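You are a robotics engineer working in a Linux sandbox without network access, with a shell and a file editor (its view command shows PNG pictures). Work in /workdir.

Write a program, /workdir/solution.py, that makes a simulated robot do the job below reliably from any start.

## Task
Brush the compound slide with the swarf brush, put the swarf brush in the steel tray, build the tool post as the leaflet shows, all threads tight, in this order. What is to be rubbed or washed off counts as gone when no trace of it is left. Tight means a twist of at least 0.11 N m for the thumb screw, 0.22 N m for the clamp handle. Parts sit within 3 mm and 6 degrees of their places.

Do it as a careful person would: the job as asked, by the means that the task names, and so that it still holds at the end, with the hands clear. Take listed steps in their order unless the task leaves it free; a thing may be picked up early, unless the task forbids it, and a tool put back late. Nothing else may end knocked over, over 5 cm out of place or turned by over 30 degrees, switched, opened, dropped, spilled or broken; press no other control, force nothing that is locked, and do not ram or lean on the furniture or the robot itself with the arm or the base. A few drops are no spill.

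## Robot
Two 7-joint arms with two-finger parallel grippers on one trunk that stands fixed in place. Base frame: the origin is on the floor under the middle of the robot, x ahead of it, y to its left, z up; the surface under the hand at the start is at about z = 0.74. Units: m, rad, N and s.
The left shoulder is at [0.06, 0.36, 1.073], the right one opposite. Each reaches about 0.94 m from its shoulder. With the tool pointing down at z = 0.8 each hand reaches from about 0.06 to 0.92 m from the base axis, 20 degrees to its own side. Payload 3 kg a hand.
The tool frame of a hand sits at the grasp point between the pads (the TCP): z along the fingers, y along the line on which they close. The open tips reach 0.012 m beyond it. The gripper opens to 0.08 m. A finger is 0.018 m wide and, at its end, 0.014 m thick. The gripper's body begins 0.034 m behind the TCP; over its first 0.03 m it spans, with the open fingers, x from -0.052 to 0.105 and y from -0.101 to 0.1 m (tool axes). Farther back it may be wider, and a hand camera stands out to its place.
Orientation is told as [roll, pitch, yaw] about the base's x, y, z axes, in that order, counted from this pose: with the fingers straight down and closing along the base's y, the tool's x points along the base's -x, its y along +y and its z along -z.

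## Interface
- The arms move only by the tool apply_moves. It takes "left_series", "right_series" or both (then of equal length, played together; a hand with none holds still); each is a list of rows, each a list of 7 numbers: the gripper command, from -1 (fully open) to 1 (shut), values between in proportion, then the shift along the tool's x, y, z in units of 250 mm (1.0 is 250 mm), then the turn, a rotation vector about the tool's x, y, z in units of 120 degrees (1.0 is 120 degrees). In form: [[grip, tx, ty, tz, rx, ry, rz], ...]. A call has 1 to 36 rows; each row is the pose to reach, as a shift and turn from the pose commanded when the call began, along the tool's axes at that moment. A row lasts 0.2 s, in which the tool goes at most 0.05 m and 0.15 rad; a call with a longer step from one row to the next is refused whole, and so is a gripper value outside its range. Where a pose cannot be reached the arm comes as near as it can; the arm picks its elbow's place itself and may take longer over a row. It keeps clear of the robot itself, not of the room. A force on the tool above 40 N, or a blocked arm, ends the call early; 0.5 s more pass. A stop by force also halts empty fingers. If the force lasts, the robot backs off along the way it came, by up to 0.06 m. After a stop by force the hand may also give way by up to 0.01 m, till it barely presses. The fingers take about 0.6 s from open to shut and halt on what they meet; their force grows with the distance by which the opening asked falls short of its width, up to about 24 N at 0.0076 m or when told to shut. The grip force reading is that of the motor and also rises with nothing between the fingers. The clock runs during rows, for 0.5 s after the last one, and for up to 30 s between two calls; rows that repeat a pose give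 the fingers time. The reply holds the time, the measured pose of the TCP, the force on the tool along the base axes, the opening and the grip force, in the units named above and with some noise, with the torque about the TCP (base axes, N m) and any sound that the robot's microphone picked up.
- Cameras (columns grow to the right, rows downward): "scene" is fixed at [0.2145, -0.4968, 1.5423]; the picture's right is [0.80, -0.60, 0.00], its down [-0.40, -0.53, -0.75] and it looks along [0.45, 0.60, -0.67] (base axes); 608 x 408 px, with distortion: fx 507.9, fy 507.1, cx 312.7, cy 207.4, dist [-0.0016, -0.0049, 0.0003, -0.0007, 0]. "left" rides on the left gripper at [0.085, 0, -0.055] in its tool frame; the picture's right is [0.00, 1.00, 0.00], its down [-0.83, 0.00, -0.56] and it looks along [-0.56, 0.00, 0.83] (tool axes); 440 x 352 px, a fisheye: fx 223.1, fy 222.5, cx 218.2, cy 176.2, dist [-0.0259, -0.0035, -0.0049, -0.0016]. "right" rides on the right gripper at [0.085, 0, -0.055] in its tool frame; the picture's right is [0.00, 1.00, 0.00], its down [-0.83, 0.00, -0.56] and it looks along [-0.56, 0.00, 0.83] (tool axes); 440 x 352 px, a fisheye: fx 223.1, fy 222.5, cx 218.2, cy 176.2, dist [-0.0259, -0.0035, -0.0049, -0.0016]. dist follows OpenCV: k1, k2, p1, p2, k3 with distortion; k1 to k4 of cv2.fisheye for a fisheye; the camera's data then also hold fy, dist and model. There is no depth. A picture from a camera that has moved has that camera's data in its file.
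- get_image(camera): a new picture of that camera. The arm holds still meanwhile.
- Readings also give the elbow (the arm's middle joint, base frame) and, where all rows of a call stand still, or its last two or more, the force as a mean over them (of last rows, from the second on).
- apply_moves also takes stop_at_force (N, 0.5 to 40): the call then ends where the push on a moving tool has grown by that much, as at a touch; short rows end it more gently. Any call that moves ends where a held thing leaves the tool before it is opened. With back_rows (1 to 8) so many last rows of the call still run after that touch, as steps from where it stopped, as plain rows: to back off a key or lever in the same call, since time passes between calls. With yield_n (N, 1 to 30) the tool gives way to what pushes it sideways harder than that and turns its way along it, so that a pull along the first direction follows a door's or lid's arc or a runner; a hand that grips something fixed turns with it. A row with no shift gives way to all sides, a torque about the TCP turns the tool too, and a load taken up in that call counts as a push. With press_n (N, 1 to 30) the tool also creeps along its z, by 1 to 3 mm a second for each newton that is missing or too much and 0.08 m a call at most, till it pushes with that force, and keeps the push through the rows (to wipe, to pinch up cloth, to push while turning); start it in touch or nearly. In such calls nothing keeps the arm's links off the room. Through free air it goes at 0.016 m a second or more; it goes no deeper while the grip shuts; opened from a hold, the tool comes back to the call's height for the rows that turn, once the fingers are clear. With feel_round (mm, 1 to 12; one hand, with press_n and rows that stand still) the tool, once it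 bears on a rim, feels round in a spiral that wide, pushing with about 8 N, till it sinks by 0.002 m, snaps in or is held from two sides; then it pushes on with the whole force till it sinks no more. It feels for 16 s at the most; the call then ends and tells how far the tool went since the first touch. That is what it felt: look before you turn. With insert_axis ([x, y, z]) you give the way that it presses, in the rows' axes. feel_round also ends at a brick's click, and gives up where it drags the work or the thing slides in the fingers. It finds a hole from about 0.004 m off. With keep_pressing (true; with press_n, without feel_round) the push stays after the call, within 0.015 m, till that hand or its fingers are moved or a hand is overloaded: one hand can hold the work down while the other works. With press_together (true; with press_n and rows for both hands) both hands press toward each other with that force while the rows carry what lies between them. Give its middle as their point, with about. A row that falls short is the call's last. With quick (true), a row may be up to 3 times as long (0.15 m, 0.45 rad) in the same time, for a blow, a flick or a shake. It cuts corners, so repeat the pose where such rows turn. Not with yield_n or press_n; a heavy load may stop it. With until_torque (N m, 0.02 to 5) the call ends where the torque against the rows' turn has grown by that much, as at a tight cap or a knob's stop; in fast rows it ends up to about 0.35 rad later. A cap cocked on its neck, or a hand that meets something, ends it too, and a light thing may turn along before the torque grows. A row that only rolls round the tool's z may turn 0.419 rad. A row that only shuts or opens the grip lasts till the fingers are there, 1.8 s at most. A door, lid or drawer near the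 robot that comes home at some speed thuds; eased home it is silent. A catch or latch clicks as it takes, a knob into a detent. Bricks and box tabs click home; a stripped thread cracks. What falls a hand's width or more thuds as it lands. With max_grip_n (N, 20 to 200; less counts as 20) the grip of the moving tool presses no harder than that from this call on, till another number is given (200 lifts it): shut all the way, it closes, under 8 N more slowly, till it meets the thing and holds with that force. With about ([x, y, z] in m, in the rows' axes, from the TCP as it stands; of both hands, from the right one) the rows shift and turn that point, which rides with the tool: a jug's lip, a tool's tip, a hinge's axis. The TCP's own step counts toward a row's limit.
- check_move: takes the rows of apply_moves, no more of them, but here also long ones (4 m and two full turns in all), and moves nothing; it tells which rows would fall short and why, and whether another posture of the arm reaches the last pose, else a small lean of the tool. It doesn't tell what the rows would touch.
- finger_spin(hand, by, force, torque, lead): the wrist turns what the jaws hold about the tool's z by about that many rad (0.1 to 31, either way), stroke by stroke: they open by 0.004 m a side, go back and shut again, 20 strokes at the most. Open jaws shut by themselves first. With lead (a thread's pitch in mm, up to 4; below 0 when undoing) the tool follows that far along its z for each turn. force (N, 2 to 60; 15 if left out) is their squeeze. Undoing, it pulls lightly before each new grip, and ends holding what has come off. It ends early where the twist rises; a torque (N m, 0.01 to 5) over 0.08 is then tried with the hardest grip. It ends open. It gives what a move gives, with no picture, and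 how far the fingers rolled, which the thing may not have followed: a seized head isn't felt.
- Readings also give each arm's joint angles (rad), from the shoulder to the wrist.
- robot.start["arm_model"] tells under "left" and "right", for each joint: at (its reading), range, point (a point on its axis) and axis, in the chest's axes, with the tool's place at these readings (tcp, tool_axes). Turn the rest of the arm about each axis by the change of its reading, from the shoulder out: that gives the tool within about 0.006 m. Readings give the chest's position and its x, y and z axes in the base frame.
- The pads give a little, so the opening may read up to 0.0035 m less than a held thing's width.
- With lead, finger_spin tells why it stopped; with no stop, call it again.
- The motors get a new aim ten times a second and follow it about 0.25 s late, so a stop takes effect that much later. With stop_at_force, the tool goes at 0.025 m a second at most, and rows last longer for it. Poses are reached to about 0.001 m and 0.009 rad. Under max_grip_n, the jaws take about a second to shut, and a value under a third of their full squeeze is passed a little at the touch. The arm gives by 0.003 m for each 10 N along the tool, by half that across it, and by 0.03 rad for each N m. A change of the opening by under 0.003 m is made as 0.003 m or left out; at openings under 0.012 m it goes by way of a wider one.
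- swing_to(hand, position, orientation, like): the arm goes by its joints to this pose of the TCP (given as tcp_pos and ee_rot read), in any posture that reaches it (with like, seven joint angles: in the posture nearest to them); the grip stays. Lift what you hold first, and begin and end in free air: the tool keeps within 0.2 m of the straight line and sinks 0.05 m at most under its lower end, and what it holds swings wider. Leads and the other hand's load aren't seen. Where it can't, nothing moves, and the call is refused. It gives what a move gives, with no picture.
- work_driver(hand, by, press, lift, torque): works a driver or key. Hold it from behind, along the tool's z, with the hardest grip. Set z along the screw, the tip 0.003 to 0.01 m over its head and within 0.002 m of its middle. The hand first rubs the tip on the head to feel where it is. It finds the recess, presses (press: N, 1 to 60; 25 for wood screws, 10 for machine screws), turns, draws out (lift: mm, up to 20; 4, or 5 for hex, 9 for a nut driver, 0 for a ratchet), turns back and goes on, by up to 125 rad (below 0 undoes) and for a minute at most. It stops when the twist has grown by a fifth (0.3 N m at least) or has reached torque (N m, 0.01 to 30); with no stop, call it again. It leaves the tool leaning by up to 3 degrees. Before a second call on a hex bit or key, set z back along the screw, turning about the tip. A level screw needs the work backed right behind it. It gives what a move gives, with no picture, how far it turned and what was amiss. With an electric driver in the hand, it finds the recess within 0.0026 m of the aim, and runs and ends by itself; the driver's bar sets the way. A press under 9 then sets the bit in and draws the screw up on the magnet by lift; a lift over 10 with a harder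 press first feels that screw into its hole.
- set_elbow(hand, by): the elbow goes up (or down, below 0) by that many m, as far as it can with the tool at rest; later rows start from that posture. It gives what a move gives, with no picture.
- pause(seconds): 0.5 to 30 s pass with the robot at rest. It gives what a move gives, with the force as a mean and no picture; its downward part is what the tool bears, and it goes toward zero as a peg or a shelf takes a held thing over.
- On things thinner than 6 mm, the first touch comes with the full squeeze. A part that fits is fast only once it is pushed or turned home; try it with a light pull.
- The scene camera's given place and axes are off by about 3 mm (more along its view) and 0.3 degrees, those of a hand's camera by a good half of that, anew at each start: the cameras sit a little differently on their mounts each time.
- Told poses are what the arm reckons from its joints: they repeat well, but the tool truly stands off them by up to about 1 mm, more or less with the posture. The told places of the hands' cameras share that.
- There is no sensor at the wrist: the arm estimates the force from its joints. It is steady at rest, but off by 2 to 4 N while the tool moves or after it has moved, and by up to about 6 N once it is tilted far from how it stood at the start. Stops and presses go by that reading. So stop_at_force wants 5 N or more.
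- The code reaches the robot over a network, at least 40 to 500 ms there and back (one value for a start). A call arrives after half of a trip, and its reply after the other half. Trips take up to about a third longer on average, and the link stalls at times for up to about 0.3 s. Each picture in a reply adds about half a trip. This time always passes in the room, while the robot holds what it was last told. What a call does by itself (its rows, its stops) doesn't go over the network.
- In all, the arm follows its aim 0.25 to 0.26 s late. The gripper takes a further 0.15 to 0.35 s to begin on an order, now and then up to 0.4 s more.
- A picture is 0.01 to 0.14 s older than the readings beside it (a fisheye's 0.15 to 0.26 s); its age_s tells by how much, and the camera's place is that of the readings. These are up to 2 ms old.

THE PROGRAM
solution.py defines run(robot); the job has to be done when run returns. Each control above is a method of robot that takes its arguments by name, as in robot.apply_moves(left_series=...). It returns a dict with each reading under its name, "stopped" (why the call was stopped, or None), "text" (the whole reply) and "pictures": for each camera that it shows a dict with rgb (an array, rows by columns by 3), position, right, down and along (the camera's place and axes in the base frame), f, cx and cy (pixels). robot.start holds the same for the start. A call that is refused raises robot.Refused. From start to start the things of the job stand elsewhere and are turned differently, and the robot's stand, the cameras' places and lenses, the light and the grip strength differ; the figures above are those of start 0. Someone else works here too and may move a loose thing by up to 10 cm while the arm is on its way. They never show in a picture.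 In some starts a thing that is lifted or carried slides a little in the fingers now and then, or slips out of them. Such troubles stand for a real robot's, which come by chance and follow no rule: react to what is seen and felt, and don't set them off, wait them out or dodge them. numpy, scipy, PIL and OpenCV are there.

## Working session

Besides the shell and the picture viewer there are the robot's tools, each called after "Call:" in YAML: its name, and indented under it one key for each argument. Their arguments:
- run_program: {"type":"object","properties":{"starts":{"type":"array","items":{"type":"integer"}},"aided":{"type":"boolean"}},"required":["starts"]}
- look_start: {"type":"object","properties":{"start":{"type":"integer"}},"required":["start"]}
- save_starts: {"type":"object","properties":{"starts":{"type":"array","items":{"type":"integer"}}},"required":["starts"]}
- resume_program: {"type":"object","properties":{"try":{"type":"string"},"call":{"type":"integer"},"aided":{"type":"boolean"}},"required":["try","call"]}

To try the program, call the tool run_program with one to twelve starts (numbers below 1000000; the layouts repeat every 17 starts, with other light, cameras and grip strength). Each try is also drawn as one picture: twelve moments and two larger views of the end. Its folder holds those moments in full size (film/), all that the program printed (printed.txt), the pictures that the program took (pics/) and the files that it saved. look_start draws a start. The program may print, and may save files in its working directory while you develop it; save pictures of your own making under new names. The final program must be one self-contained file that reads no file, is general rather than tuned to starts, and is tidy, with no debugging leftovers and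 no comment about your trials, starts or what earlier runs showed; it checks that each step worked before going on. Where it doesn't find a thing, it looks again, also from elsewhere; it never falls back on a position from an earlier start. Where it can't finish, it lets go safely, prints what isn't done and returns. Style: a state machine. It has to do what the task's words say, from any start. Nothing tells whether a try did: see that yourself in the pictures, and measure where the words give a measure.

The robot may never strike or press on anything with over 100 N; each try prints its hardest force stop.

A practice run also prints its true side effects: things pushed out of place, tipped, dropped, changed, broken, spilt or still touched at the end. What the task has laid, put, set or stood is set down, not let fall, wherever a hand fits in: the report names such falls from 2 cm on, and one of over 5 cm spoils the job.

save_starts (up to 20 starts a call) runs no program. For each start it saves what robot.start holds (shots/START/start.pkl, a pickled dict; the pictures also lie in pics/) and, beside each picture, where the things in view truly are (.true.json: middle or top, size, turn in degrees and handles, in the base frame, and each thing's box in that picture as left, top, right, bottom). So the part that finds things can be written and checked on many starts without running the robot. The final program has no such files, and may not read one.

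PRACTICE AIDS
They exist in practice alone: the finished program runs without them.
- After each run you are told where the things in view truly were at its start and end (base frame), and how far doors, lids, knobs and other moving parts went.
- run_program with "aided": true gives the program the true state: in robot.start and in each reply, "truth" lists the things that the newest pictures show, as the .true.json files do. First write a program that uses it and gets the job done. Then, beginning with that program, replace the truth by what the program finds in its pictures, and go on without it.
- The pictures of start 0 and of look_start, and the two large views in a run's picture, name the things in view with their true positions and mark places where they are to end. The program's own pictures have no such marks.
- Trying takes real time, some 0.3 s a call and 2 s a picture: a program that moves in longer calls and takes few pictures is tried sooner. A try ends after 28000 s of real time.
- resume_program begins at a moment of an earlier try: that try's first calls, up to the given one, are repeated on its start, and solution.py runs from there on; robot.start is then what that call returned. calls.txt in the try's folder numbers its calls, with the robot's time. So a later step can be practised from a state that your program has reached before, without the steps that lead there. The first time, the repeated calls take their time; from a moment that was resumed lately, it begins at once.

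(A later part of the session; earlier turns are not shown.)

```bash
cd /workdir; cat src/l_*.py; cat tools/hooks.py
```

```text
# ---------------------------------------------------------------- the job

class State(Enum):
    ORIENT = auto()
    SURVEY = auto()
    SECURE = auto()
    BRUSH = auto()
    STOW = auto()
    FIT = auto()
    SCREW_DOWN = auto()
    SQUARE = auto()
    CLAMP = auto()
    INSPECT = auto()
    RECOVER = auto()
    FINISH = auto()
    DONE = auto()


class Job(Worker):
    """The state machine: each state's method does its step, checks it and names the next state."""
    TRIES = 6

    def __init__(self, robot):
        super().__init__(robot)
        self.robot = robot
        self.brushed = self.stowed = False
        self.tight, self.secured, self.turned = set(), set(), Counter()
        self.setbacks, self.chance = Counter(), np.random.default_rng(0)
        self.surveys = self.squarings = 0
        self.swarf = self.vantage = self.unproven = None
        self.faults = []

    def run(self):
        state = State.ORIENT
        while state is not State.DONE:
            try:
                enter(self, state)
                state = getattr(self, state.name.lower())()
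            except Setback as setback:
                print(f'{state.name.lower()}: {setback}')
                trace('SETBACK', setback)
                self.setbacks[self.stage()] += 1
                state = State.RECOVER if self.tries() <= self.TRIES + 1 else State.DONE
        self.report()

    def stage(self):
        return self.brushed, self.stowed, len(self.secured), len(self.tight), self.bench and self.open_seat()

    def tries(self):
        return self.setbacks[self.stage()]

    def doubt(self, *shape):
        """Chance costs, so that what has failed is not tried in just the same way again."""
        return self.chance.uniform(0, min(self.tries(), 2), shape)

    def open_seat(self):
        """The first seat whose part is missing or loose."""
        return next((seat for seat in SEATS if seat not in self.bench.fitted or seat.twist and seat not in self.tight), None)

    def leaning(self):
        """The screws that lie against an edge, off which they may slip and roll away."""
        tilts = {screw: angle_between(screw.pose[:3, 2], UP) for screw in self.bench.spare(SCREW)}
        return [screw for screw, tilt in tilts.items()
                if screw not in self.secured and min(abs(tilt - rest) for rest in SCREW.rests) > 5]

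    def due(self):
        seat = self.open_seat()
        if self.leaning():
            return State.SECURE
        if not self.brushed:
            return State.BRUSH
        if not self.stowed:
            return State.STOW
        if not seat:
            return State.INSPECT
        if seat in self.bench.fitted:
            return State.CLAMP if seat.kind is HANDLE else State.SCREW_DOWN
        if seat.kind is WASHER and abs(self.bench.skew()) > 2 and self.squarings < 3:
            return State.SQUARE
        return State.FIT

    def prove(self, views):
        """Count the part that was last put in as fitted only if the views show it in its seat."""
        seat, part = self.unproven
        left = max(1 - self.turned[seat] / seat.turns, 0) if seat.twist else 0
        seated = shift(z=seat.short * left) @ self.bench.seat_pose(seat)
        poses = [twirled(seated, seated[:3, 3], heading(inv(seated) @ part.pose)), on_stand(HANDLE, seated, views)[0]] if part.kind is HANDLE else [seated]
        self.bench.fitted.pop(seat, None)
        if any(check_seat(self.bench, part, pose, views) for pose in poses):
            self.bench.fitted[seat] = part
            self.unproven = self.unproven if seat.twist else None
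        return seat in self.bench.fitted

    def prove_from(self, arm):
        """Prove the part from where the hand is, and from either side of that if it must be."""
        seat, part = self.unproven
        above, views = arm.pose, [self.look_from(arm, arm.pose)]
        if seat in self.bench.fitted:
            self.locate(self.bench.the(TURRET), views)
        if not self.prove(views):
            arm.set_opening(WIDE_OPEN)
            if not self.prove(views + [self.look_from(arm, shift(z=30) @ above @ shift(y=way)) for way in (60, -60)]):
                raise Setback(f'the {part.kind.name} does not sit in its place')

    def orient(self):
        if self.tries():
            for arm in self.arms:
                self.park(arm)
        self.bench = find_bench([arm.view(None if self.tries() else self.robot.start['pictures'][arm.side]) for arm in self.arms])
        return State.SURVEY

    def survey(self):
        views = self.look_around((0, 45, -45)[self.surveys % 3])
        if not self.surveys:
            calibrate(self.bench, views, self.arms)
        if self.unproven:
            seat, part = self.unproven
            nearest = nearest_views(views, part.place, 4)
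            confirm(self.bench, self.bench.the(seat.carrier), nearest)
            if not self.prove(nearest):
                self.unproven, self.turned[seat] = None, 0
        find_things(self.bench, views, self.arms)
        for arm in self.arms:
            arm.offset = shift(*arm.pads)
        self.surveys += 1
        return self.due()

    def secure(self):
        screw = self.leaning()[0]
        holes = self.bench.stands(screw)
        if holes and self.tries() < 3:
            self.set_down(*self.bring(screw, holes[0], self.doubt))
        self.secured.add(screw)
        return self.due()

    def brush(self):
        """Sweep ever deeper until two looks in a row find no swarf, or only the slide's own pattern stays."""
        brush, slide = self.bench.the(BRUSH), self.bench.the(SLIDE)
        arm, drop = self.bring(brush, self.bench.sweep(self.bench.terrain(brush)), self.doubt)
        terrain = drop.route.terrain
        if self.swarf is None:
            points = apply(slide.pose, SWARF + [(x, y, 0.5) for x in ticks(40, 12) for y in ticks(34, 12)])
            self.vantage = inv(slide.pose) @ arm.vantage(points, terrain)
            self.swarf = self.look_at_swarf(arm, self.vantage, terrain)
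        left = [1.0]
        for deeper in DIPS:
            drop = drop.route.drop(arm)
            if drop.place is not drop.route.goal:
                raise Setback('the swarf brush has turned in the fingers')
            self.sweep(arm, drop, deeper)
            left.append(swarf_left(self.swarf, self.look_at_swarf(arm, self.vantage, terrain)))
            if max(left[-2:]) < 0.3:
                break
        if left[-1] > 0.6 or left[-2] - left[-1] > 0.3:
            raise Setback('some swarf does not come off')
        self.brushed = True
        return self.due()

    def stow(self):
        brush = self.bench.the(BRUSH)
        arm, drop = self.bring(brush, self.bench.tray_place(), self.doubt)
        self.set_down(arm, drop)
        self.locate(brush, [self.look_from(arm, shift(z=70) @ arm.pose)])
        if not self.bench.in_tray(brush):
            raise Setback('the swarf brush does not lie in the tray')
        self.stowed = True
        return self.due()

    def fit(self):
        seat = self.open_seat()
        parts = self.bench.spare(seat.kind)
        if not parts:
            raise Setback(f'no {seat.kind.name} is found')
        part = parts[self.tries() // 2 % len(parts)]
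        arm, drop = self.bring(part, self.bench.goal(seat), self.doubt)
        self.lower(arm, drop)
        self.unproven = seat, part
        if drop.run:
            self.turned[seat] += self.stroke(arm, part, drop.run, seat.twist)[0] / 360
        self.let_go(arm, drop.opening)
        self.prove_from(arm)
        return self.due()

    def screw_down(self):
        """Turn a screw in until it has all its turns and resists, or the fingers must be slipping on it."""
        seat, screw = self.unproven
        screw.pose = shift(z=self.bench.seat_pose(seat)[2, 3] + 2 - screw.place[2]) @ screw.pose
        pick, run = self.plan_grip(screw, self.doubt, threaded=True)
        self.reach(pick.arm, pick.hand, pick.opening)
        twists = []
        while True:
            twists.append(self.stroke(pick, screw, run))
            self.turned[seat] += run / 360
            beyond = self.turned[seat] - seat.turns
            if beyond > 2 or beyond > 0.2 and sum(twists[-2:]) > 2 * seat.twist:
                break
            self.swing_back(pick, screw, run)
        self.let_go(pick.arm, pick.opening)
        self.prove_from(pick.arm)
        self.tight.add(seat)
        self.unproven = None
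        return self.due()

    def square(self):
        """Turn the turret back to the middle of its play on the pin, from which the screws have dragged it."""
        self.squarings += 1
        turret = self.bench.the(TURRET)
        pick, _ = self.plan_grip(turret, self.doubt)
        self.reach(pick.arm, pick.hand, pick.opening)
        self.grip_anew(pick, turret)
        skew = self.bench.skew()
        pick.arm.follow(spiral(pick.arm.pose, turret.place, skew - 1))
        self.bench.move(turret, twirled(turret.pose, turret.place, -skew))
        self.let_go(pick.arm, pick.opening)
        self.locate(turret, [self.look_from(pick.arm, pick.arm.pose)])
        trace('skew', skew, '->', self.bench.skew())
        return self.due()

    def clamp(self):
        seat, handle = self.unproven
        twists = []
        while len(twists) < 12 and (len(twists) < 3 or min(twists[-3:]) < 0.15):
            pick, run = self.plan_grip(handle, self.doubt, threaded=True)
            self.reach(pick.arm, pick.hand, pick.opening)
            twists.append(self.stroke(pick, handle, run))
            self.turned[seat] += run / 360
            self.let_go(pick.arm, pick.opening)
            meant = handle.pose
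            self.prove_from(pick.arm)
            trace('lever lag', heading(inv(meant) @ handle.pose), 'turned', self.turned[seat], 'skew', self.bench.skew())
        self.tight.add(seat)
        self.unproven = None
        return self.due()

    def inspect(self):
        """See that the later steps have left the earlier parts in their places."""
        arm, turret = self.out[0], self.bench.the(TURRET)
        arm.set_opening(WIDE_OPEN)
        views = [self.look_from(arm, shift(*turret.place + (-30, way, 110)) @ turn('z', way / 2) @ DOWN) for way in (70, 0, -70)]
        self.locate(turret, views)
        trace('skew', self.bench.skew())
        if abs(self.bench.skew()) > 6:
            self.faults.append('the tool turret sits askew')
        for seat, part in self.bench.fitted.items():
            if seat.carrier is TURRET and not check_seat(self.bench, part, self.bench.seat_pose(seat), views):
                self.faults.append(f'a {part.kind.name} has shifted')
        return State.FINISH

    def recover(self):
        """Empty the hands and take them off the work."""
        for arm in self.out:
            arm.rest()
            holding = arm.asked == 0 and arm.opening > 1
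            if holding and arm.load and arm.load not in (self.unproven or ()):
                self.put_away(arm, self.doubt)
            elif holding:
                self.let_go(arm, arm.opening + 5)
            elif self.bench:
                arm.load = None
                arm.feel(arm.pose @ shift(z=-BACK_OFF), 5, 15)
        if self.tries() >= self.TRIES:
            return State.FINISH
        return State.SURVEY if self.bench else State.ORIENT

    def finish(self):
        for arm in self.arms:
            self.park(arm)
        return State.DONE

    def report(self):
        fitted = self.bench.fitted if self.bench else {}
        undone = ['brush the compound slide'] * (not self.brushed) + ['put the swarf brush in the tray'] * (not self.stowed)
        undone += [f'fit a {seat.kind.name}' for seat in SEATS if seat not in fitted]
        undone += [f'tighten a {seat.kind.name}' for seat in SEATS if seat.twist and seat not in self.tight]
        print('Not done: ' + '; '.join(undone + self.faults) if undone or self.faults else 'The job is done.')


def run(robot):
    Job(robot).run()


# ================= development hooks (not part of the final program)
import pickle, time, os, sys, traceback
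np.set_printoptions(precision=2, suppress=True, linewidth=200)
_log = open('log.txt', 'w'); _D = dict(n=0, t=0.0, truth=[], seen=0, t0=time.time())
def trace(*a):
    print(f"[{_D['n']} {_D['t']:.0f}s]", *[np.round(x, 2) if isinstance(x, (np.ndarray, float)) else x for x in a], file=_log, flush=True)
def offered(*a): pass
_SW = []
def swarfed(light, band):
    _SW.append(np.vstack([np.exp(light) * 1.5, 128 + band * 900]).clip(0, 255).astype(np.uint8)); cv2.imwrite('sw.png', np.hstack(_SW))
def notes(text): return ' | '.join(l for l in text.split('\n') if not l.startswith(('left_', 'right_', 'chest', 'time')) and 'joints allow' not in l)[:300]
_NAMES = {'steel tray': 'tray', 'blue turning tool': 'blue tool', 'red turning tool': 'red tool'}
_MID = {'thumb screw': (0, 0, -15), 'compound slide': (-60, 0, 22.3), 'tray': (0, 0, 9), 'swarf brush': (-30, 0, 0), 'blue tool': (3, 0, 0), 'red tool': (3, 0, 0), 'clamp handle': (33, 0, 9)}
def _true(t):
    c = point_in(t.pose, _MID.get(t.kind.name, (0, 0, 0))); best = None
    for x in _D['truth']:
        if _NAMES.get(x['name'], x['name']) == t.kind.name and 'centre' in x:
            e = c - np.array(x['centre']) * 1000
            if best is None or norm(e) < norm(best[0]): best = (e, x)
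    return '' if best is None else f"err {best[0].round(1)} tilt {angle_between(t.pose[:3, 2], UP):.0f}/{best[1].get('tilt')} yaw {heading(t.pose):.0f}/{best[1].get('yaw')} z {best[1]['centre'][2]} {best[1].get('now', '')}"
def truth_of(arm, t): return ''
def seen(tag, views, things, scene):
    ims = []
    for v in views[:4]:
        c = v.project(things[0].place); half = int(np.clip(things[0].kind.radius * 1.3 * 223 / norm(v.eye - things[0].place), 40, 130)); s = 160 / half
        M = np.array([[s, 0, -(c[0] - half) * s], [0, s, -(c[1] - half) * s]])
        im = cv2.warpAffine(v.rgb.astype(np.uint8), M, (320, 320), flags=cv2.INTER_CUBIC)
        for t in things:
            for u in v.project(find_edges(v, t, scene + things, 2).points) @ M[:, :2].T + M[:, 2]: cv2.circle(im, (int(u[0] * 8), int(u[1] * 8)), 6, (0, 255, 255), -1, cv2.LINE_AA, 3)
        ims.append(im)
    cv2.imwrite(f"v{_D['n']:04d}_{tag}_{things[0].kind.name.split()[-1]}_{_D['seen']}.png", np.hstack(ims)[:, :, ::-1]); _D['seen'] += 1
    if _D['truth']: trace('     truth', things[0].kind.name, _true(things[0]))
_view = Arm.view; _meta = open('views.pkl', 'wb')
def _logged_view(arm, picture=None):
    v = _view(arm, picture)
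    pickle.dump(dict(n=_D['n'], side=arm.side, told=v.told, rgb=cv2.imencode('.png', v.rgb.round().astype(np.uint8))[1], hand=arm.pose, opening=arm.opening, hold=arm.hold, load=arm.load and arm.load.kind.name, lens=arm.lens.pose, truth=_D['truth']), _meta); _meta.flush()
    return v
Arm.view = _logged_view
class _Spy:
    def __init__(s, robot): s.robot, s.start, s.Refused = robot, robot.start, robot.Refused
    def __getattr__(s, name):
        def call(**k):
            _D['n'] += 1
            r = getattr(s.robot, name)(**k); _D['t'] = r.get('time', _D['t']) or _D['t']
            if name == 'get_image' and r.get('truth'): _D['truth'] = r['truth']['things'] if isinstance(r['truth'], dict) else r['truth']
            if name != 'get_image' and (any(w in r['text'] for w in ('out of reach', 'other arm', 'sound', 'heard', 'microphone')) or r['stopped'] and 'stop_at_force' not in k and 'feel_round' not in k): trace('   !!', r['stopped'], notes(r['text']))
            return r
        return call
_SHARED = {f'k{k.name}': k for k in globals().copy().values() if isinstance(k, Kind)} | {f's{i}': s for i, s in enumerate(SEATS)}
class _P(pickle.Pickler):
    def persistent_id(s, o):
        if isinstance(o, _Spy): return 'robot'
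        return next((n for n, x in _SHARED.items() if x is o), None) if isinstance(o, (Kind, Seat)) else None
    def reducer_override(s, o):
        if isinstance(o, type) and o.__name__ in globals() and globals()[o.__name__] is o and o.__module__ == __name__: return eval, (f'__import__("builtins")._G["{o.__name__}"]',)
        return NotImplemented
import builtins; builtins._G = globals()
def enter(job, state):
    trace('====', state.name, (job.open_seat().kind.name if job.bench and job.open_seat() else ''), f"real {time.time() - _D['t0']:.0f}s")
    with open(f"state{_D['n']:04d}.pkl", 'wb') as f: _P(f).dump((job.__dict__, state.name))
def run(robot):
    spy = _Spy(robot)
    try:
        if RESUME:
            u = pickle.Unpickler(open(RESUME, 'rb')); u.persistent_load = lambda n: spy if n == 'robot' else _SHARED[n]
            job = Job.__new__(Job); d, name = u.load(); job.__dict__.update(d); _D['n'] = int(RESUME[-8:-4])
            job.orient = lambda: State[name]; globals().get('experiment', Job.run)(job)
        else: Job(spy).run()
    except Exception:
        trace(traceback.format_exc()); raise
    trace('END', f"real {time.time() - _D['t0']:.0f}s")
```

```bash
cd /workdir; cat src/a_*.py src/b_*.py
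```

```text
"""Brush the compound slide, put the brush in the tray and build the four-way tool post.

Lengths are in mm and angles in degrees, except where they pass to or from the robot.
A pose is a 4 x 4 matrix; most helpers also take stacks of poses.
"""
import itertools
from collections import Counter
from dataclasses import dataclass, replace
from enum import Enum, auto
from functools import cache, cached_property

import cv2
import numpy as np
from scipy import ndimage
from scipy.spatial.transform import Rotation

inv = np.linalg.inv
UP = np.array([0.0, 0.0, 1.0])


class Setback(Exception):
    """A step did not work out; looking again and trying anew may help."""


# ---------------------------------------------------------------- geometry

def shift(x=0.0, y=0.0, z=0.0):
    pose = np.eye(4)
    pose[:3, 3] = x, y, z
    return pose


def spin(vector):
    """The pose that turns by a rotation vector in radians."""
    pose = np.eye(4)
    pose[:3, :3] = Rotation.from_rotvec(vector).as_matrix()
    return pose


def turn(axis, degrees):
    return spin(np.eye(3)['xyz'.index(axis)] * np.radians(degrees))


def apply(pose, points):
    return np.asarray(points, float) @ np.swapaxes(pose[..., :3, :3], -1, -2) + pose[..., None, :3, 3]


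def point_in(pose, point):
    return pose[..., :3, :3] @ np.asarray(point, float) + pose[..., :3, 3]


def nudged(pose, step):
    """The pose shifted by step[:3] and turned about its own origin by step[3:] (radians)."""
    result = spin(step[3:]) @ pose
    result[:3, 3] = pose[:3, 3] + step[:3]
    return result


def step_between(start, end):
    return np.r_[end[:3, 3] - start[:3, 3], Rotation.from_matrix(end[:3, :3] @ start[:3, :3].T).as_rotvec()]


def twirled(pose, point, degrees):
    """The pose turned about the vertical through a point."""
    return shift(*point) @ turn('z', degrees) @ shift(*-point) @ pose


def dot(first, second):
    return np.einsum('...i,...i', first, second)


def norm(vectors):
    return np.sqrt(dot(vectors, vectors))


def unit(vectors):
    return vectors / (norm(vectors)[..., None] + 1e-12)


def angle_between(first, second):
    return np.degrees(np.arccos(np.clip(dot(unit(first), unit(second)), -1, 1)))


def heading(pose):
    return np.degrees(np.arctan2(pose[1, 0], pose[0, 0]))


def ticks(half, spacing):
    """Evenly spread middles of the pieces of [-half, half]."""
    count = max(1, round(2 * half / spacing))
    return (np.arange(count) + 0.5) * 2 * half / count - half


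def circle(radius, spacing):
    angles = ticks(np.pi, min(spacing / radius, 0.55))
    return np.stack([np.cos(angles), np.sin(angles), 0 * angles], 1)


# ---------------------------------------------------------------- shapes

@dataclass
class Shape:
    """A block, a rod along its z or a ball, with round holes (x, y, radius) through its z faces."""
    form: str
    pose: np.ndarray
    half: np.ndarray
    look: str
    holes: tuple = ()

    def moved(self, pose):
        return Shape(self.form, pose @ self.pose, self.half, self.look, self.holes)

    def corners(self):
        return apply(self.pose, np.array(list(itertools.product((-1, 1), repeat=3))) * self.half)

    def creases(self, spacing):
        """Rows of point, tangent and the two face normals along the sharp edges."""
        rows, axes = [], np.eye(3)
        if self.form == 'block':
            for i, a, b in itertools.product(range(3), (-1, 1), (-1, 1)):
                first, second = a * axes[i - 1], b * axes[i - 2]
                rows += [((first + second) * self.half + t * axes[i], axes[i], first, second)
                         for t in ticks(self.half[i], spacing)]
        for face in (UP, -UP):
            if self.form == 'rod':
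                rows += [((out + face) * self.half, np.cross(UP, out), out, face)
                         for out in circle(self.half[0], spacing)]
            for x, y, radius in self.holes:
                rows += [((x, y, 0) + out * radius + face * self.half, np.cross(UP, out), face, face)
                         for out in circle(radius, spacing)]
        return self._placed(np.reshape(rows, (-1, 4, 3)))

    def limbs(self, eye, spacing):
        """Rows like those of creases where a round surface turns away from the eye."""
        eye, radius = point_in(inv(self.pose), eye), self.half[0]
        toward = eye * (1, 1, self.form == 'ball')
        if self.form == 'block' or norm(toward) <= radius:
            return np.zeros((0, 4, 3))
        cosine, toward = radius / norm(toward), unit(toward)
        side = unit(np.cross(toward + (1e-6, 0, 0), UP))
        if self.form == 'rod':
            outs = cosine * toward + np.sqrt(1 - cosine ** 2) * np.array([side, -side])
            rows = [(out * radius + t * UP, UP, out + toward, out - toward)
                    for out in outs for t in ticks(self.half[2], spacing)]
        else:
            ring = circle(radius, spacing) @ [side, np.cross(toward, side), toward]
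            rows = [(out * radius, np.cross(toward, out), out + toward, out - toward)
                    for out in cosine * toward + np.sqrt(1 - cosine ** 2) * ring]
        return self._placed(np.array(rows))

    def skin(self, spacing):
        """Rows of point and normal all over the surface; a normal is as long as its patch is large."""
        rows, axes, (radius, _, height) = [], np.eye(3), self.half
        if self.form == 'ball':
            rings = [(np.sqrt(1 - z * z), z) for z in ticks(1, spacing / radius)]
            outs = [out * wide + z * UP for wide, z in rings for out in circle(radius, spacing)]
            rows = [(out * radius, out * 4 * np.pi * radius ** 2 / len(outs)) for out in outs]
        elif self.form == 'rod':
            spots = list(itertools.product(circle(radius, spacing), ticks(height, spacing)))
            rows = [(out * radius + z * UP, out * 4 * np.pi * radius * height / len(spots)) for out, z in spots]
        for i in {'block': (0, 1, 2), 'rod': (2,), 'ball': ()}[self.form]:
            spots = list(itertools.product(ticks(self.half[i - 2], spacing), ticks(self.half[i - 1], spacing)))
            area = 4 * self.half[i - 1] * self.half[i - 2] / len(spots)
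            for (u, v), sign in itertools.product(spots, (-1, 1)):
                if self.form == 'block' or np.hypot(u, v) < radius:
                    rows.append((u * axes[i - 2] + v * axes[i - 1] + sign * axes[i] * self.half, sign * area * axes[i]))
        return self._placed(np.reshape(rows, (-1, 2, 3)))

    def looks_at(self, points):
        """The look of points on the surface: the mouth of a hole is just a shade."""
        local, looks = apply(inv(self.pose), points), np.full(len(points), self.look, object)
        for x, y, radius in self.holes:
            looks[np.hypot(local[:, 0] - x, local[:, 1] - y) < radius] = 'shade'
        return looks.astype(str)

    def _placed(self, rows):
        rows = rows @ self.pose[:3, :3].T
        rows[:, 0] += self.pose[:3, 3]
        return rows

    def span(self, origins, directions):
        """How far along each ray the shape begins and ends; it is missed where the end comes first."""
        start = (origins - self.pose[:3, 3]) @ self.pose[:3, :3]
        way = directions @ self.pose[:3, :3] + 1e-9
        near, far = -np.inf, np.inf
        for i in {'block': (0, 1, 2), 'rod': (2,), 'ball': ()}[self.form]:
            middle, width = -start[..., i] / way[..., i], np.abs(self.half[i] / way[..., i])
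            near, far = np.maximum(near, middle - width), np.minimum(far, middle + width)
        if self.form != 'block':
            curved = np.array([1.0, 1.0, self.form == 'ball'])
            a, b, c = (way * way) @ curved, (way * start) @ curved, (start * start) @ curved - self.half[0] ** 2
            square = b * b - a * c
            width = np.where(square > 0, np.sqrt(np.abs(square)), -np.inf)
            near, far = np.maximum(near, (-b - width) / a), np.minimum(far, (-b + width) / a)
        return near, far

    def distance(self, points):
        """Distance from the surface, below zero inside."""
        local = np.abs((points - self.pose[:3, 3]) @ self.pose[:3, :3])
        if self.form == 'ball':
            return norm(local) - self.half[0]
        beyond = local - self.half
        if self.form == 'rod':
            beyond = np.stack([np.hypot(local[..., 0], local[..., 1]) - self.half[0], beyond[..., 2]], -1)
        return norm(np.maximum(beyond, 0)) + np.minimum(beyond.max(-1), 0)


def block(xs, ys, zs, look, holes=()):
    limits = np.array([xs, ys, zs], float)
    middle = limits.mean(1)
    holes = tuple((x - middle[0], y - middle[1], radius) for x, y, radius in holes)
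    return Shape('block', shift(*middle), np.abs(limits[:, 1] - middle), look, holes)


def rod(start, end, radius, look, bore=0.0):
    start, end = np.array(start, float), np.array(end, float)
    pose = shift(*(start + end) / 2)
    pose[:3, :3] = Rotation.align_vectors([end - start], [UP])[0].as_matrix()
    return Shape('rod', pose, np.array([radius, radius, norm(end - start) / 2]), look, ((0, 0, bore),) if bore else ())


def post(zs, radius, look, bore=0.0, at=(0, 0)):
    return rod((*at, zs[0]), (*at, zs[1]), radius, look, bore)


def flanks(outline, zs, look):
    """Blocks along both sides of an outline, which is given as pairs of x and half the width."""
    shapes = []
    for ((x0, y0), (x1, y1)), side in itertools.product(zip(outline, outline[1:]), (-1, 1)):
        along = shift(x0, side * y0) @ turn('z', side * np.degrees(np.arctan2(y1 - y0, x1 - x0)))
        shapes.append(block((0, np.hypot(x1 - x0, y1 - y0)), (0, -side * 1.4 * min(y0, y1)), zs, look).moved(along))
    return shapes


def ball(middle, radius, look):
    return Shape('ball', shift(*middle), np.full(3, float(radius)), look)


# ---------------------------------------------------------------- the things of the job

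@dataclass(eq=False)
class Kind:
    """The build of one sort of thing, in its own frame: z up when it stands as it is meant to.

    It rests on a flat top at the tilts in rests, and may be met at those in leans; a tilt is about y, or a
    pair about y and x. It looks the same again after a turn of repeat about z, which is 0 for round things.
    """
    name: str
    shapes: list
    spacing: float = 3.0
    rests: tuple = (0,)
    leans: tuple = ()
    repeat: float = 360

    @cached_property
    def creases(self):
        """The sharp edges, without those where a shape runs flush into another of its look."""
        kept = []
        for shape in self.shapes:
            rows, alike = shape.creases(self.spacing), [other for other in self.shapes if other.look == shape.look]
            points, _, first, second = rows.transpose(1, 0, 2)
            ahead, left, right = (np.min([other.distance(points + 0.3 * way) for other in alike], 0) < 0
                                  for way in (first + second, first - second, second - first))
            kept.append(rows[ahead | ~(left | right) | (dot(first, second) > 0.5)])
        return np.concatenate(kept)

    @cached_property
    def skin(self):
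        """Surface points, their normals and the look at each."""
        patches = [shape.skin(self.spacing) for shape in self.shapes]
        looks = np.concatenate([shape.looks_at(rows[:, 0]) for shape, rows in zip(self.shapes, patches)])
        points, normals = np.concatenate(patches).transpose(1, 0, 2)
        bare = np.min([shape.distance(points + 0.3 * unit(normals)) for shape in self.shapes], 0) > 0
        return points[bare], normals[bare], looks[bare]

    @cached_property
    def radius(self):
        return max(norm(shape.corners()).max() for shape in self.shapes)


@dataclass(eq=False)
class Thing:
    kind: Kind
    pose: np.ndarray

    @property
    def place(self):
        return self.pose[:3, 3]

    def shapes(self):
        return [shape.moved(self.pose) for shape in self.kind.shapes]

    def outline(self, eye):
        """Rows of point, tangent and two normals along all lines that may show as edges."""
        eye = point_in(inv(self.pose), eye)
        rows = np.concatenate([self.kind.creases] + [s.limbs(eye, self.kind.spacing) for s in self.kind.shapes])
        rows = rows @ self.pose[:3, :3].T
        rows[:, 0] += self.place
        return rows


def board_shapes():
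    shapes = [block((-140, 140), (-360, 360), (-15, 0), 'board'),
              block((-99, -71), (-125.6, 34.4), (0, 15.5), 'fixture', [(*at, 4.1) for at in RACK_HOLES]),
              block((-99, -71), (-169.6, -141.6), (0, 7.5), 'fixture', [(*PIN_STAND, 4.2)]),
              post((0, 9), 5.7, 'fixture', at=HANDLE_PEG)]
    shapes += [post((0, 8), 5.1, 'fixture', at=at) for at in PEGS]
    for x, y in itertools.product((-1, 1), repeat=2):
        shapes += [block((25 + 14 * x, 25 + 44 * x), (-10.3 + 74 * y, -10.3 + 84 * y), (0, 5.5), 'fixture'),
                   block((25 + 34 * x, 25 + 44 * x), (-10.3 + 54 * y, -10.3 + 74 * y), (0, 5.5), 'fixture')]
    for (x, y), along in itertools.product(((35, 231.5), (40, -200.3)), (-25, 25)):
        shapes.append(block((x + along - 4, x + along + 4), (y - 13, y + 13), (0, 7), 'fixture'))
    return shapes + [block((-105.5, -64.5), (y - 4, y + 4), (0, 6), 'fixture') for y in (122, 227)]


def turning_tool(colour):
    return Kind(f'{colour} tool', [block((-52, 44), (-6, 6), (-6, 6), colour),
                                   block((44, 56), (-5, 6), (-6, 5), 'tip')], 4)


RACK_HOLES = [(-85, 20.4), (-85, -23.6), (-85, -67.6), (-85, -111.6)]
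PIN_STAND = (-85, -155.6)
PEGS = [(-85, -205.6), (-85, -257.8), (-85, -312.6)]
HANDLE_PEG = (21.3, -275.2)
PIN_HOLE = (-19, -19)
SCREW_HOLES = [(22.5, 22.5), (-22.5, -22.5), (22.5, -22.5), (-22.5, 22.5)]
TABLE_TOP = -15

TABLE = Kind('table', [block((-200, 400), (-800, 800), (-50, TABLE_TOP), 'table')], 50)
LEAFLET = Kind('leaflet', [block((-211, 211), (0, 302), (-2, 0), 'paper').moved(foot @ turn('x', 62))
                           for foot in (turn('z', -90), shift(284) @ turn('z', 90))], 12)
BOARD = Kind('board', board_shapes(), 7)
TRAY = Kind('tray', [block((-136, 136), (-37, 37), (0, 4), 'tray')]
            + [block((-130, 130), (34 * side, 37 * side), (4, 18), 'tray') for side in (-1, 1)]
            + [block((133 * side, 136 * side), (-31, 31), (4, 18), 'tray') for side in (-1, 1)], 8, repeat=180)
SLIDE = Kind('compound slide', [
    block((-105, 45), (-35, 35), (-13, 0), 'slide', [(*PIN_HOLE, 4.2)]),
    block((-101, 41), (-30.5, 30.5), (-26, -13), 'dark'),
    post((0, 70.5), 6, 'chrome'),
    rod((-105, 0, -12), (-121.5, 0, -12), 12, 'chrome'),
    block((-135, -129), (-29, 29), (-16.5, -7.5), 'chrome'),
    rod((-135, 22.3, -12), (-165, 22.3, -12), 4, 'chrome')], 5)
BRUSH = Kind('swarf brush', [
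    block((-104, 6), (-4.6, 4.6), (-5, 5), 'green'),
    *flanks([(-104, 4.6), (-86, 9.7), (-41, 7), (-13, 8.2), (6, 17.6)], (-5, 5), 'green'),
    block((6, 19), (-17.6, 17.6), (-5, 5), 'green'),
    block((19, 46), (-18.5, 18.5), (-7, 7), 'ferrule'),
    block((46, 98), (-18, 18), (-6, 6), 'bristle')], 4)
PIN = Kind('index pin', [post((-10.5, 10.5), 3.6, 'chrome')], 1.6, (0, 90), (45,), 0)
SLEEVE = Kind('centre sleeve', [post((-20.5, 20.5), 9.6, 'brass', 6.4)], 3, (0, 90), (25, 65), 0)
TURRET = Kind('tool turret', [
    block((-29, 29), (-29, 29), (7, 21), 'dark', [(0, 0, 10.1)] + [(*at, 4) for at in SCREW_HOLES]),
    block((-16, 16), (-16, 16), (-10, 7), 'dark'),
    block((-29, 29), (-29, 29), (-21, -10), 'dark', [(0, 0, 10.1)])],
    4, (0,), (15,), 90)
RED_TOOL, BLUE_TOOL = turning_tool('red'), turning_tool('blue')
SCREW = Kind('thumb screw', [post((-5.6, 5.4), 8.7, 'chrome'), post((-35.5, -5.6), 3.6, 'dark')],
             2.5, (0, 80.2, 180), (50, 65, 95, 110), 0)
WASHER = Kind('thrust washer', [post((-1.7, 1.7), 12.8, 'brass', 6.1)], 2.5, (0,), (25, 50), 0)
COLLAR = Kind('spacing collar', [post((-6.8, 6.8), 11.6, 'chrome', 6.3)], 2.5, (0, 90), (22, 45, 68), 0)
HANDLE = Kind('clamp handle', [
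    post((-18, 0), 13.7, 'dark'),
    post((0, 18), 12.1, 'dark'),
    rod((12, 0, 10.9), (62, 0, 23.2), 3.4, 'chrome'),
    ball((70, 0, 26), 9.7, 'dark')], 3, (), (5, 40, (0, 90), (0, -90), (-9, 90), (-9, -90)))
REVERSIBLE = (PIN, SLEEVE, WASHER, COLLAR)

# Where the board's holes and pegs hold parts upright.
STANDS = {SCREW: [shift(*at, 36) for at in RACK_HOLES], PIN: [shift(*PIN_STAND, 10.5)],
          SLEEVE: [shift(*PEGS[0], 20.5)], WASHER: [shift(*PEGS[1], 8.6)], COLLAR: [shift(*PEGS[2], 7)],
          HANDLE: [shift(*HANDLE_PEG, 19)]}
```

```bash
cd /workdir; cat src/d_*.py src/e_*.py; grep -n "^def \|^class " src/c_*.py src/f_*.py; cat tools/plan.py; cat tools/lg.sh
```

```text
# ---------------------------------------------------------------- fitting models to pictures

@dataclass
class Edges:
    """Points of a thing's outline in one view, with the picture's edges found across each."""
    points: np.ndarray
    slopes: np.ndarray
    offsets: np.ndarray
    strengths: np.ndarray

    def match(self, moved, width):
        """For an outline moved by so many pixels: where the edges near it lie, and how sure that is."""
        weights = self.strengths * np.exp(-0.5 * ((self.offsets - moved[:, None]) / width) ** 2)
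        total = weights.sum(1) + 1e-9
        return (weights * self.offsets).sum(1) / total, total / (total + 0.5)


def find_edges(view, thing, things, reach):
    points, tangents, first, second = thing.outline(view.eye).transpose(1, 0, 2)
    facing = np.array([dot(normal, view.eye - points) > 0 for normal in (first, second)])
    outward = unit(first + second)
    keep = facing.any(0)
    keep[keep] = view.shows((points + 0.4 * outward)[keep], things)
    points, tangents, outward = points[keep], tangents[keep], outward[keep]
    gradients = view.gradients(points)
    along = np.einsum('ni,nij->nj', tangents, gradients)
    across = unit(along[:, ::-1] * (1, -1))
    across *= np.where(np.einsum('ni,nij,nj->n', outward, gradients, across) < 0, -1, 1)[:, None]
    steps = np.arange(-reach - 1.0, reach + 1.1, 0.5)
    lines = view.project(points)[:, None] + steps[:, None] * across[:, None]
    profile = sum(sample(view.rgb, lines + side * unit(along)[:, None]) for side in (-0.8, 0.8))
    level = profile.mean((1, 2))[:, None] + 100
    rise = norm(profile[:, 2:] - profile[:, :-2]) / level
    before, peak, after = rise[:, :-2], rise[:, 1:-1], rise[:, 2:]
    offsets = steps[2:-2] + 0.25 * np.clip((after - before) / np.maximum(2 * peak - before - after, 1e-6), -1, 1)
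    strengths = (peak > before) * (peak >= after) * peak ** 2 / (peak ** 2 + 0.08 ** 2)
    strengths *= np.minimum(norm(along) / 0.5, 1)[:, None]
    return Edges(points, np.einsum('nij,nj->ni', gradients, across), offsets, strengths)


FREE = np.array([8, 8, 8, 0.3, 0.3, 0.3])
LEVEL = np.array([8, 8, 0.05, 0.001, 0.001, 0.3])
MOUNT = np.array([1.5, 1.5, 1.5, 0.005, 0.005, 0.005])


def pivoting(thing, pivot, spreads):
    """The slack of a thing that shifts along and turns about the axes of the pivot by about so much."""
    axes = pivot[:3, :3]
    steps = np.block([[axes, np.cross(axes.T, thing.place - pivot[:3, 3]).T], [0 * axes, axes]]) * spreads
    return steps @ steps.T


def fit(slack, views, others, reaches=(5, 3, 2)):
    """Move things and lenses until outlines lie on the pictures' edges.

    slack gives for each how far it is likely off: three shifts and three turns, or a 6 x 6 covariance.
    Returns the share of the outlines that has found an edge.
    """
    movers = list(slack)
    slots = {mover: slice(6 * i, 6 * i + 6) for i, mover in enumerate(movers)}
    anchors = {mover: mover.pose if isinstance(mover, Thing) else np.eye(4) for mover in movers}
    things = [mover for mover in movers if isinstance(mover, Thing)]
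    scene = things + [thing for thing in others if thing not in slack]
    stiffness = np.zeros((6 * len(movers),) * 2)
    for mover, spread in slack.items():
        stiffness[slots[mover], slots[mover]] = inv(np.diag(spread ** 2) if spread.ndim == 1 else spread)
    for reach in reaches:
        found, blocks = [], []
        for view, thing in itertools.product(views, things):
            edges = find_edges(view, thing, scene, reach)
            rows = np.zeros((len(edges.points), len(stiffness)))
            rows[:, slots[thing]] = np.c_[edges.slopes, np.cross(edges.points - thing.place, edges.slopes)]
            if view.lens in slack:
                axes, turning = view.told[:3, :3], np.cross(edges.points - view.eye, edges.slopes)
                rows[:, slots[view.lens]] = -np.c_[edges.slopes @ axes, turning @ axes]
            found.append(edges)
            blocks.append(rows)
        edges = Edges(*(np.concatenate([getattr(e, name) for e in found]) for name in Edges.__annotations__))
        rows, step = np.concatenate(blocks), np.zeros(len(stiffness))
        if not len(rows):
            return 0.0
        strayed = np.concatenate([step_between(anchors[mover], mover.pose) for mover in movers])
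        for width in np.geomspace(0.6 * reach, max(0.2 * reach, 0.6), 10):
            targets, sureness = edges.match(rows @ step, width)
            weighted = rows.T * sureness / 4
            step = np.linalg.solve(weighted @ rows + stiffness, weighted @ targets - stiffness @ strayed)
        for mover in movers:
            mover.pose = nudged(mover.pose, step[slots[mover]])
    return 1.5 * edges.match(rows @ step, 0.7)[1].mean()


# ---------------------------------------------------------------- the gripper, in its tool frame

WIDE_OPEN = 80.0
BACK_OFF = 28
PAD_MIDDLE, PAD_HALF = np.array([0, 2.9]), np.array([8.5, 8.5])
PADS = Kind('pads', [block((-8.6, 8.6), (40.3 * side, 49.4 * side), (-6.2, 9.4), 'hand') for side in (-1, 1)], 2)
HOUSING = [block((-20.5, 20.5), (-101, 101), (-107, -34), 'hand'), block((-52, -20), (-15, 15), (-78, -45), 'hand')]
CAMERA = block((-13, 13), (-15, 15), (-28, 0), 'hand').moved(shift(85, 0, -55) @ turn('y', -34))
BODY = Kind('hand', HOUSING + [
    CAMERA, CAMERA.moved(shift(z=-BACK_OFF)), post((-125, -109), 90, 'hand'),
    block((-30, 30), (-12, 12), (-10, 0), 'hand').moved(shift(52, 0, -77) @ turn('y', -19))], 11)
BODY_POINTS = np.vstack([BODY.skin[0][BODY.skin[1][:, 2] > -1], BODY.creases[BODY.creases[:, 2:, 2].max(1) > 0.5, 0]])


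def hand_kind(opening):
    """What a hand's own camera sees of it."""
    shapes, inner = list(HOUSING), opening / 2
    for side in (-1, 1):
        slant = block((-9, 9), (-6, 6), (-15, 15), 'hand').moved(shift(0, side * (inner + 14), -14) @ turn('x', 35 * side))
        shapes += [block((-9, 9), (side * inner, side * (inner + 14)), (-9, 12.2), 'hand'), slant,
                   block((-10, 10), (side * (inner + 10), side * (inner + 27)), (-34, -24), 'hand')]
    return Kind('hand', shapes)


def finger_points(shut, opened):
    """Points round the room that the fingers need to come in along z and to go between two openings."""
    inner, outer = shut / 2 + 1, opened / 2 + 14
    profile = [(y, 12.2) for y in np.linspace(inner, outer, 5)] + [(inner, z) for z in (4, -4, -12, -23)]
    profile += [(outer + wider, z) for wider, z in ((0, 6), (0, -1), (4, -8), (9, -15), (13, -23), (13, -30))]
    return np.array([(x, y * side, z) for x in (-9, -3, 3, 9) for y, z in profile for side in (-1, 1)])
src/c_camera.py:27:def likelihood(colours, means, spreads):
src/c_camera.py:33:class Lens:
src/c_camera.py:54:def sample(image, pixels, outside=0.0):
src/c_camera.py:63:class View:
src/f_find.py:5:class Terrain:
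src/f_find.py:42:def thinned(count, most):
src/f_find.py:46:def nearest_views(views, point, count):
src/f_find.py:54:def support(kind, poses, views, detail=10):
src/f_find.py:80:class Spots:
src/f_find.py:120:def tilted(tilt):
src/f_find.py:125:def orientations(kind):
src/f_find.py:135:def climb(kind, pose, views, terrain, stride):
src/f_find.py:152:def guesses(kind, shape, spot, views, terrain):
src/f_find.py:168:def level_out(thing, terrain):
src/f_find.py:186:def stand_up(thing, board):
src/f_find.py:197:def touch_down(thing, board):
src/f_find.py:208:def refine(thing, views, scene, terrain, reaches=(5, 3, 2)):
src/f_find.py:219:def coloured(thing, views):
src/f_find.py:225:def convincing(outlined, share):
src/f_find.py:229:def overlap(first, second):
src/f_find.py:234:def on_stand(kind, stand, views):
src/f_find.py:240:def search(wanted, views, scene, any_look=False):
src/f_find.py:271:def best_rectangle(views, shade, face, poses):
src/f_find.py:284:def spread_over(xs, ys, height, headings):
exec(open('/workdir/tools/dev.py').read())
TRACE=False
nod=lambda *s: np.zeros(s)
def one(L):
    b,arms=bench_of(L); out=[]; t0=time.time()
    def bring(th,goal,keep=False):
        s=th.kind.name.split()[-1 if th.kind not in(RED_TOOL,BLUE_TOOL) else 0][:3]+':'; p0=point_in(inv(b.board.pose),th.place).round().astype(int).tolist()
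        try:
            for hop in range(4):
                T=b.terrain(th); R=Route(th.kind,goal,b.stops(th,T),T,arms,nod)
                p=R.pick(th); arm,G,hand,w=p.arm,inv(p.hold),p.hand,p.width; arm.load=th; arm.hold=inv(G); arm.width=w; arm.square=True
                c=appraise(hand[None],np.array([w]),T,[arm])[0][0,0]
                d=R.drop(arm); place,pose=d.place,d.local; th.pose=place.anchor.pose@pose; h2=th.pose@G; arm.load=None
                c2=appraise(h2[None],np.array([w]),T,[arm])[0][0,0]
                s+=f"{arm.side[0]}{angle_between(hand[:3,2],-UP):.0f}/{angle_between(h2[:3,2],-UP):.0f}"+(f"({c:.0f},{c2:.0f})" if max(c,c2)>3 else '')+('' if w==PINCHES[th.kind][0].width else f'w{w:.0f}')+(f'^{d.lift}' if d.lift else '')+('' if place is goal else '>S>' if place.catches else '>F>')
                if place is goal: break
        except Setback as e: s+='FAIL'+str(e)[:8]+str(p0); th.pose=goal.anchor.pose@goal.poses[0]
        out.append(s)
    br=b.the(BRUSH); p=br.pose; bring(br,b.sweep(b.terrain(br))); br.pose=p; bring(br,b.tray_place())
    for seat in SEATS:
        th=b.spare(seat.kind)[0]; bring(th,b.goal(seat)); b.fitted[seat]=th
        if seat.kind is TURRET: th.pose=b.seat_pose(seat)
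        if seat.twist:
            T=b.terrain(th); t=Table(Place(th,SPINS,threaded=True),grasps_of(th.kind),T,arms); c,i=cheapest((t.costs+grasps_of(th.kind).costs[:,None])[:,:,:(1 if seat.kind is HANDLE else 24)])
            out[-1]+=f'[{t.runs[i]*15}@{angle_between(t.hands[i[1:]][:3,2],-UP):.0f},{c:.0f}]'; th.pose=b.seat_pose(seat)
    print(f'L{L} {time.time()-t0:.0f}s',' '.join(out),flush=True)
from multiprocessing import Pool
cv2.setNumThreads(1)
t=time.time(); print({k.name:len(grasps_of(k).poses) for k in PINCHES},time.time()-t)
Pool(2).map(one,list(map(int,sys.argv[1].split(','))) if len(sys.argv)>1 else range(17),1)
#!/bin/bash
# lg.sh run [from] [to] : compact log
awk -v a=${2:-0} -v b=${3:-99999} '{n=substr($1,2)+0} n>=a && n<=b' /workdir/runs/$1/log.txt | sed -e "s/; the commanded pose [a-z ,']*//" -e 's/\[ */[/g; s/  */ /g; s/ \]/]/g' | cut -c1-${W:-190}
```

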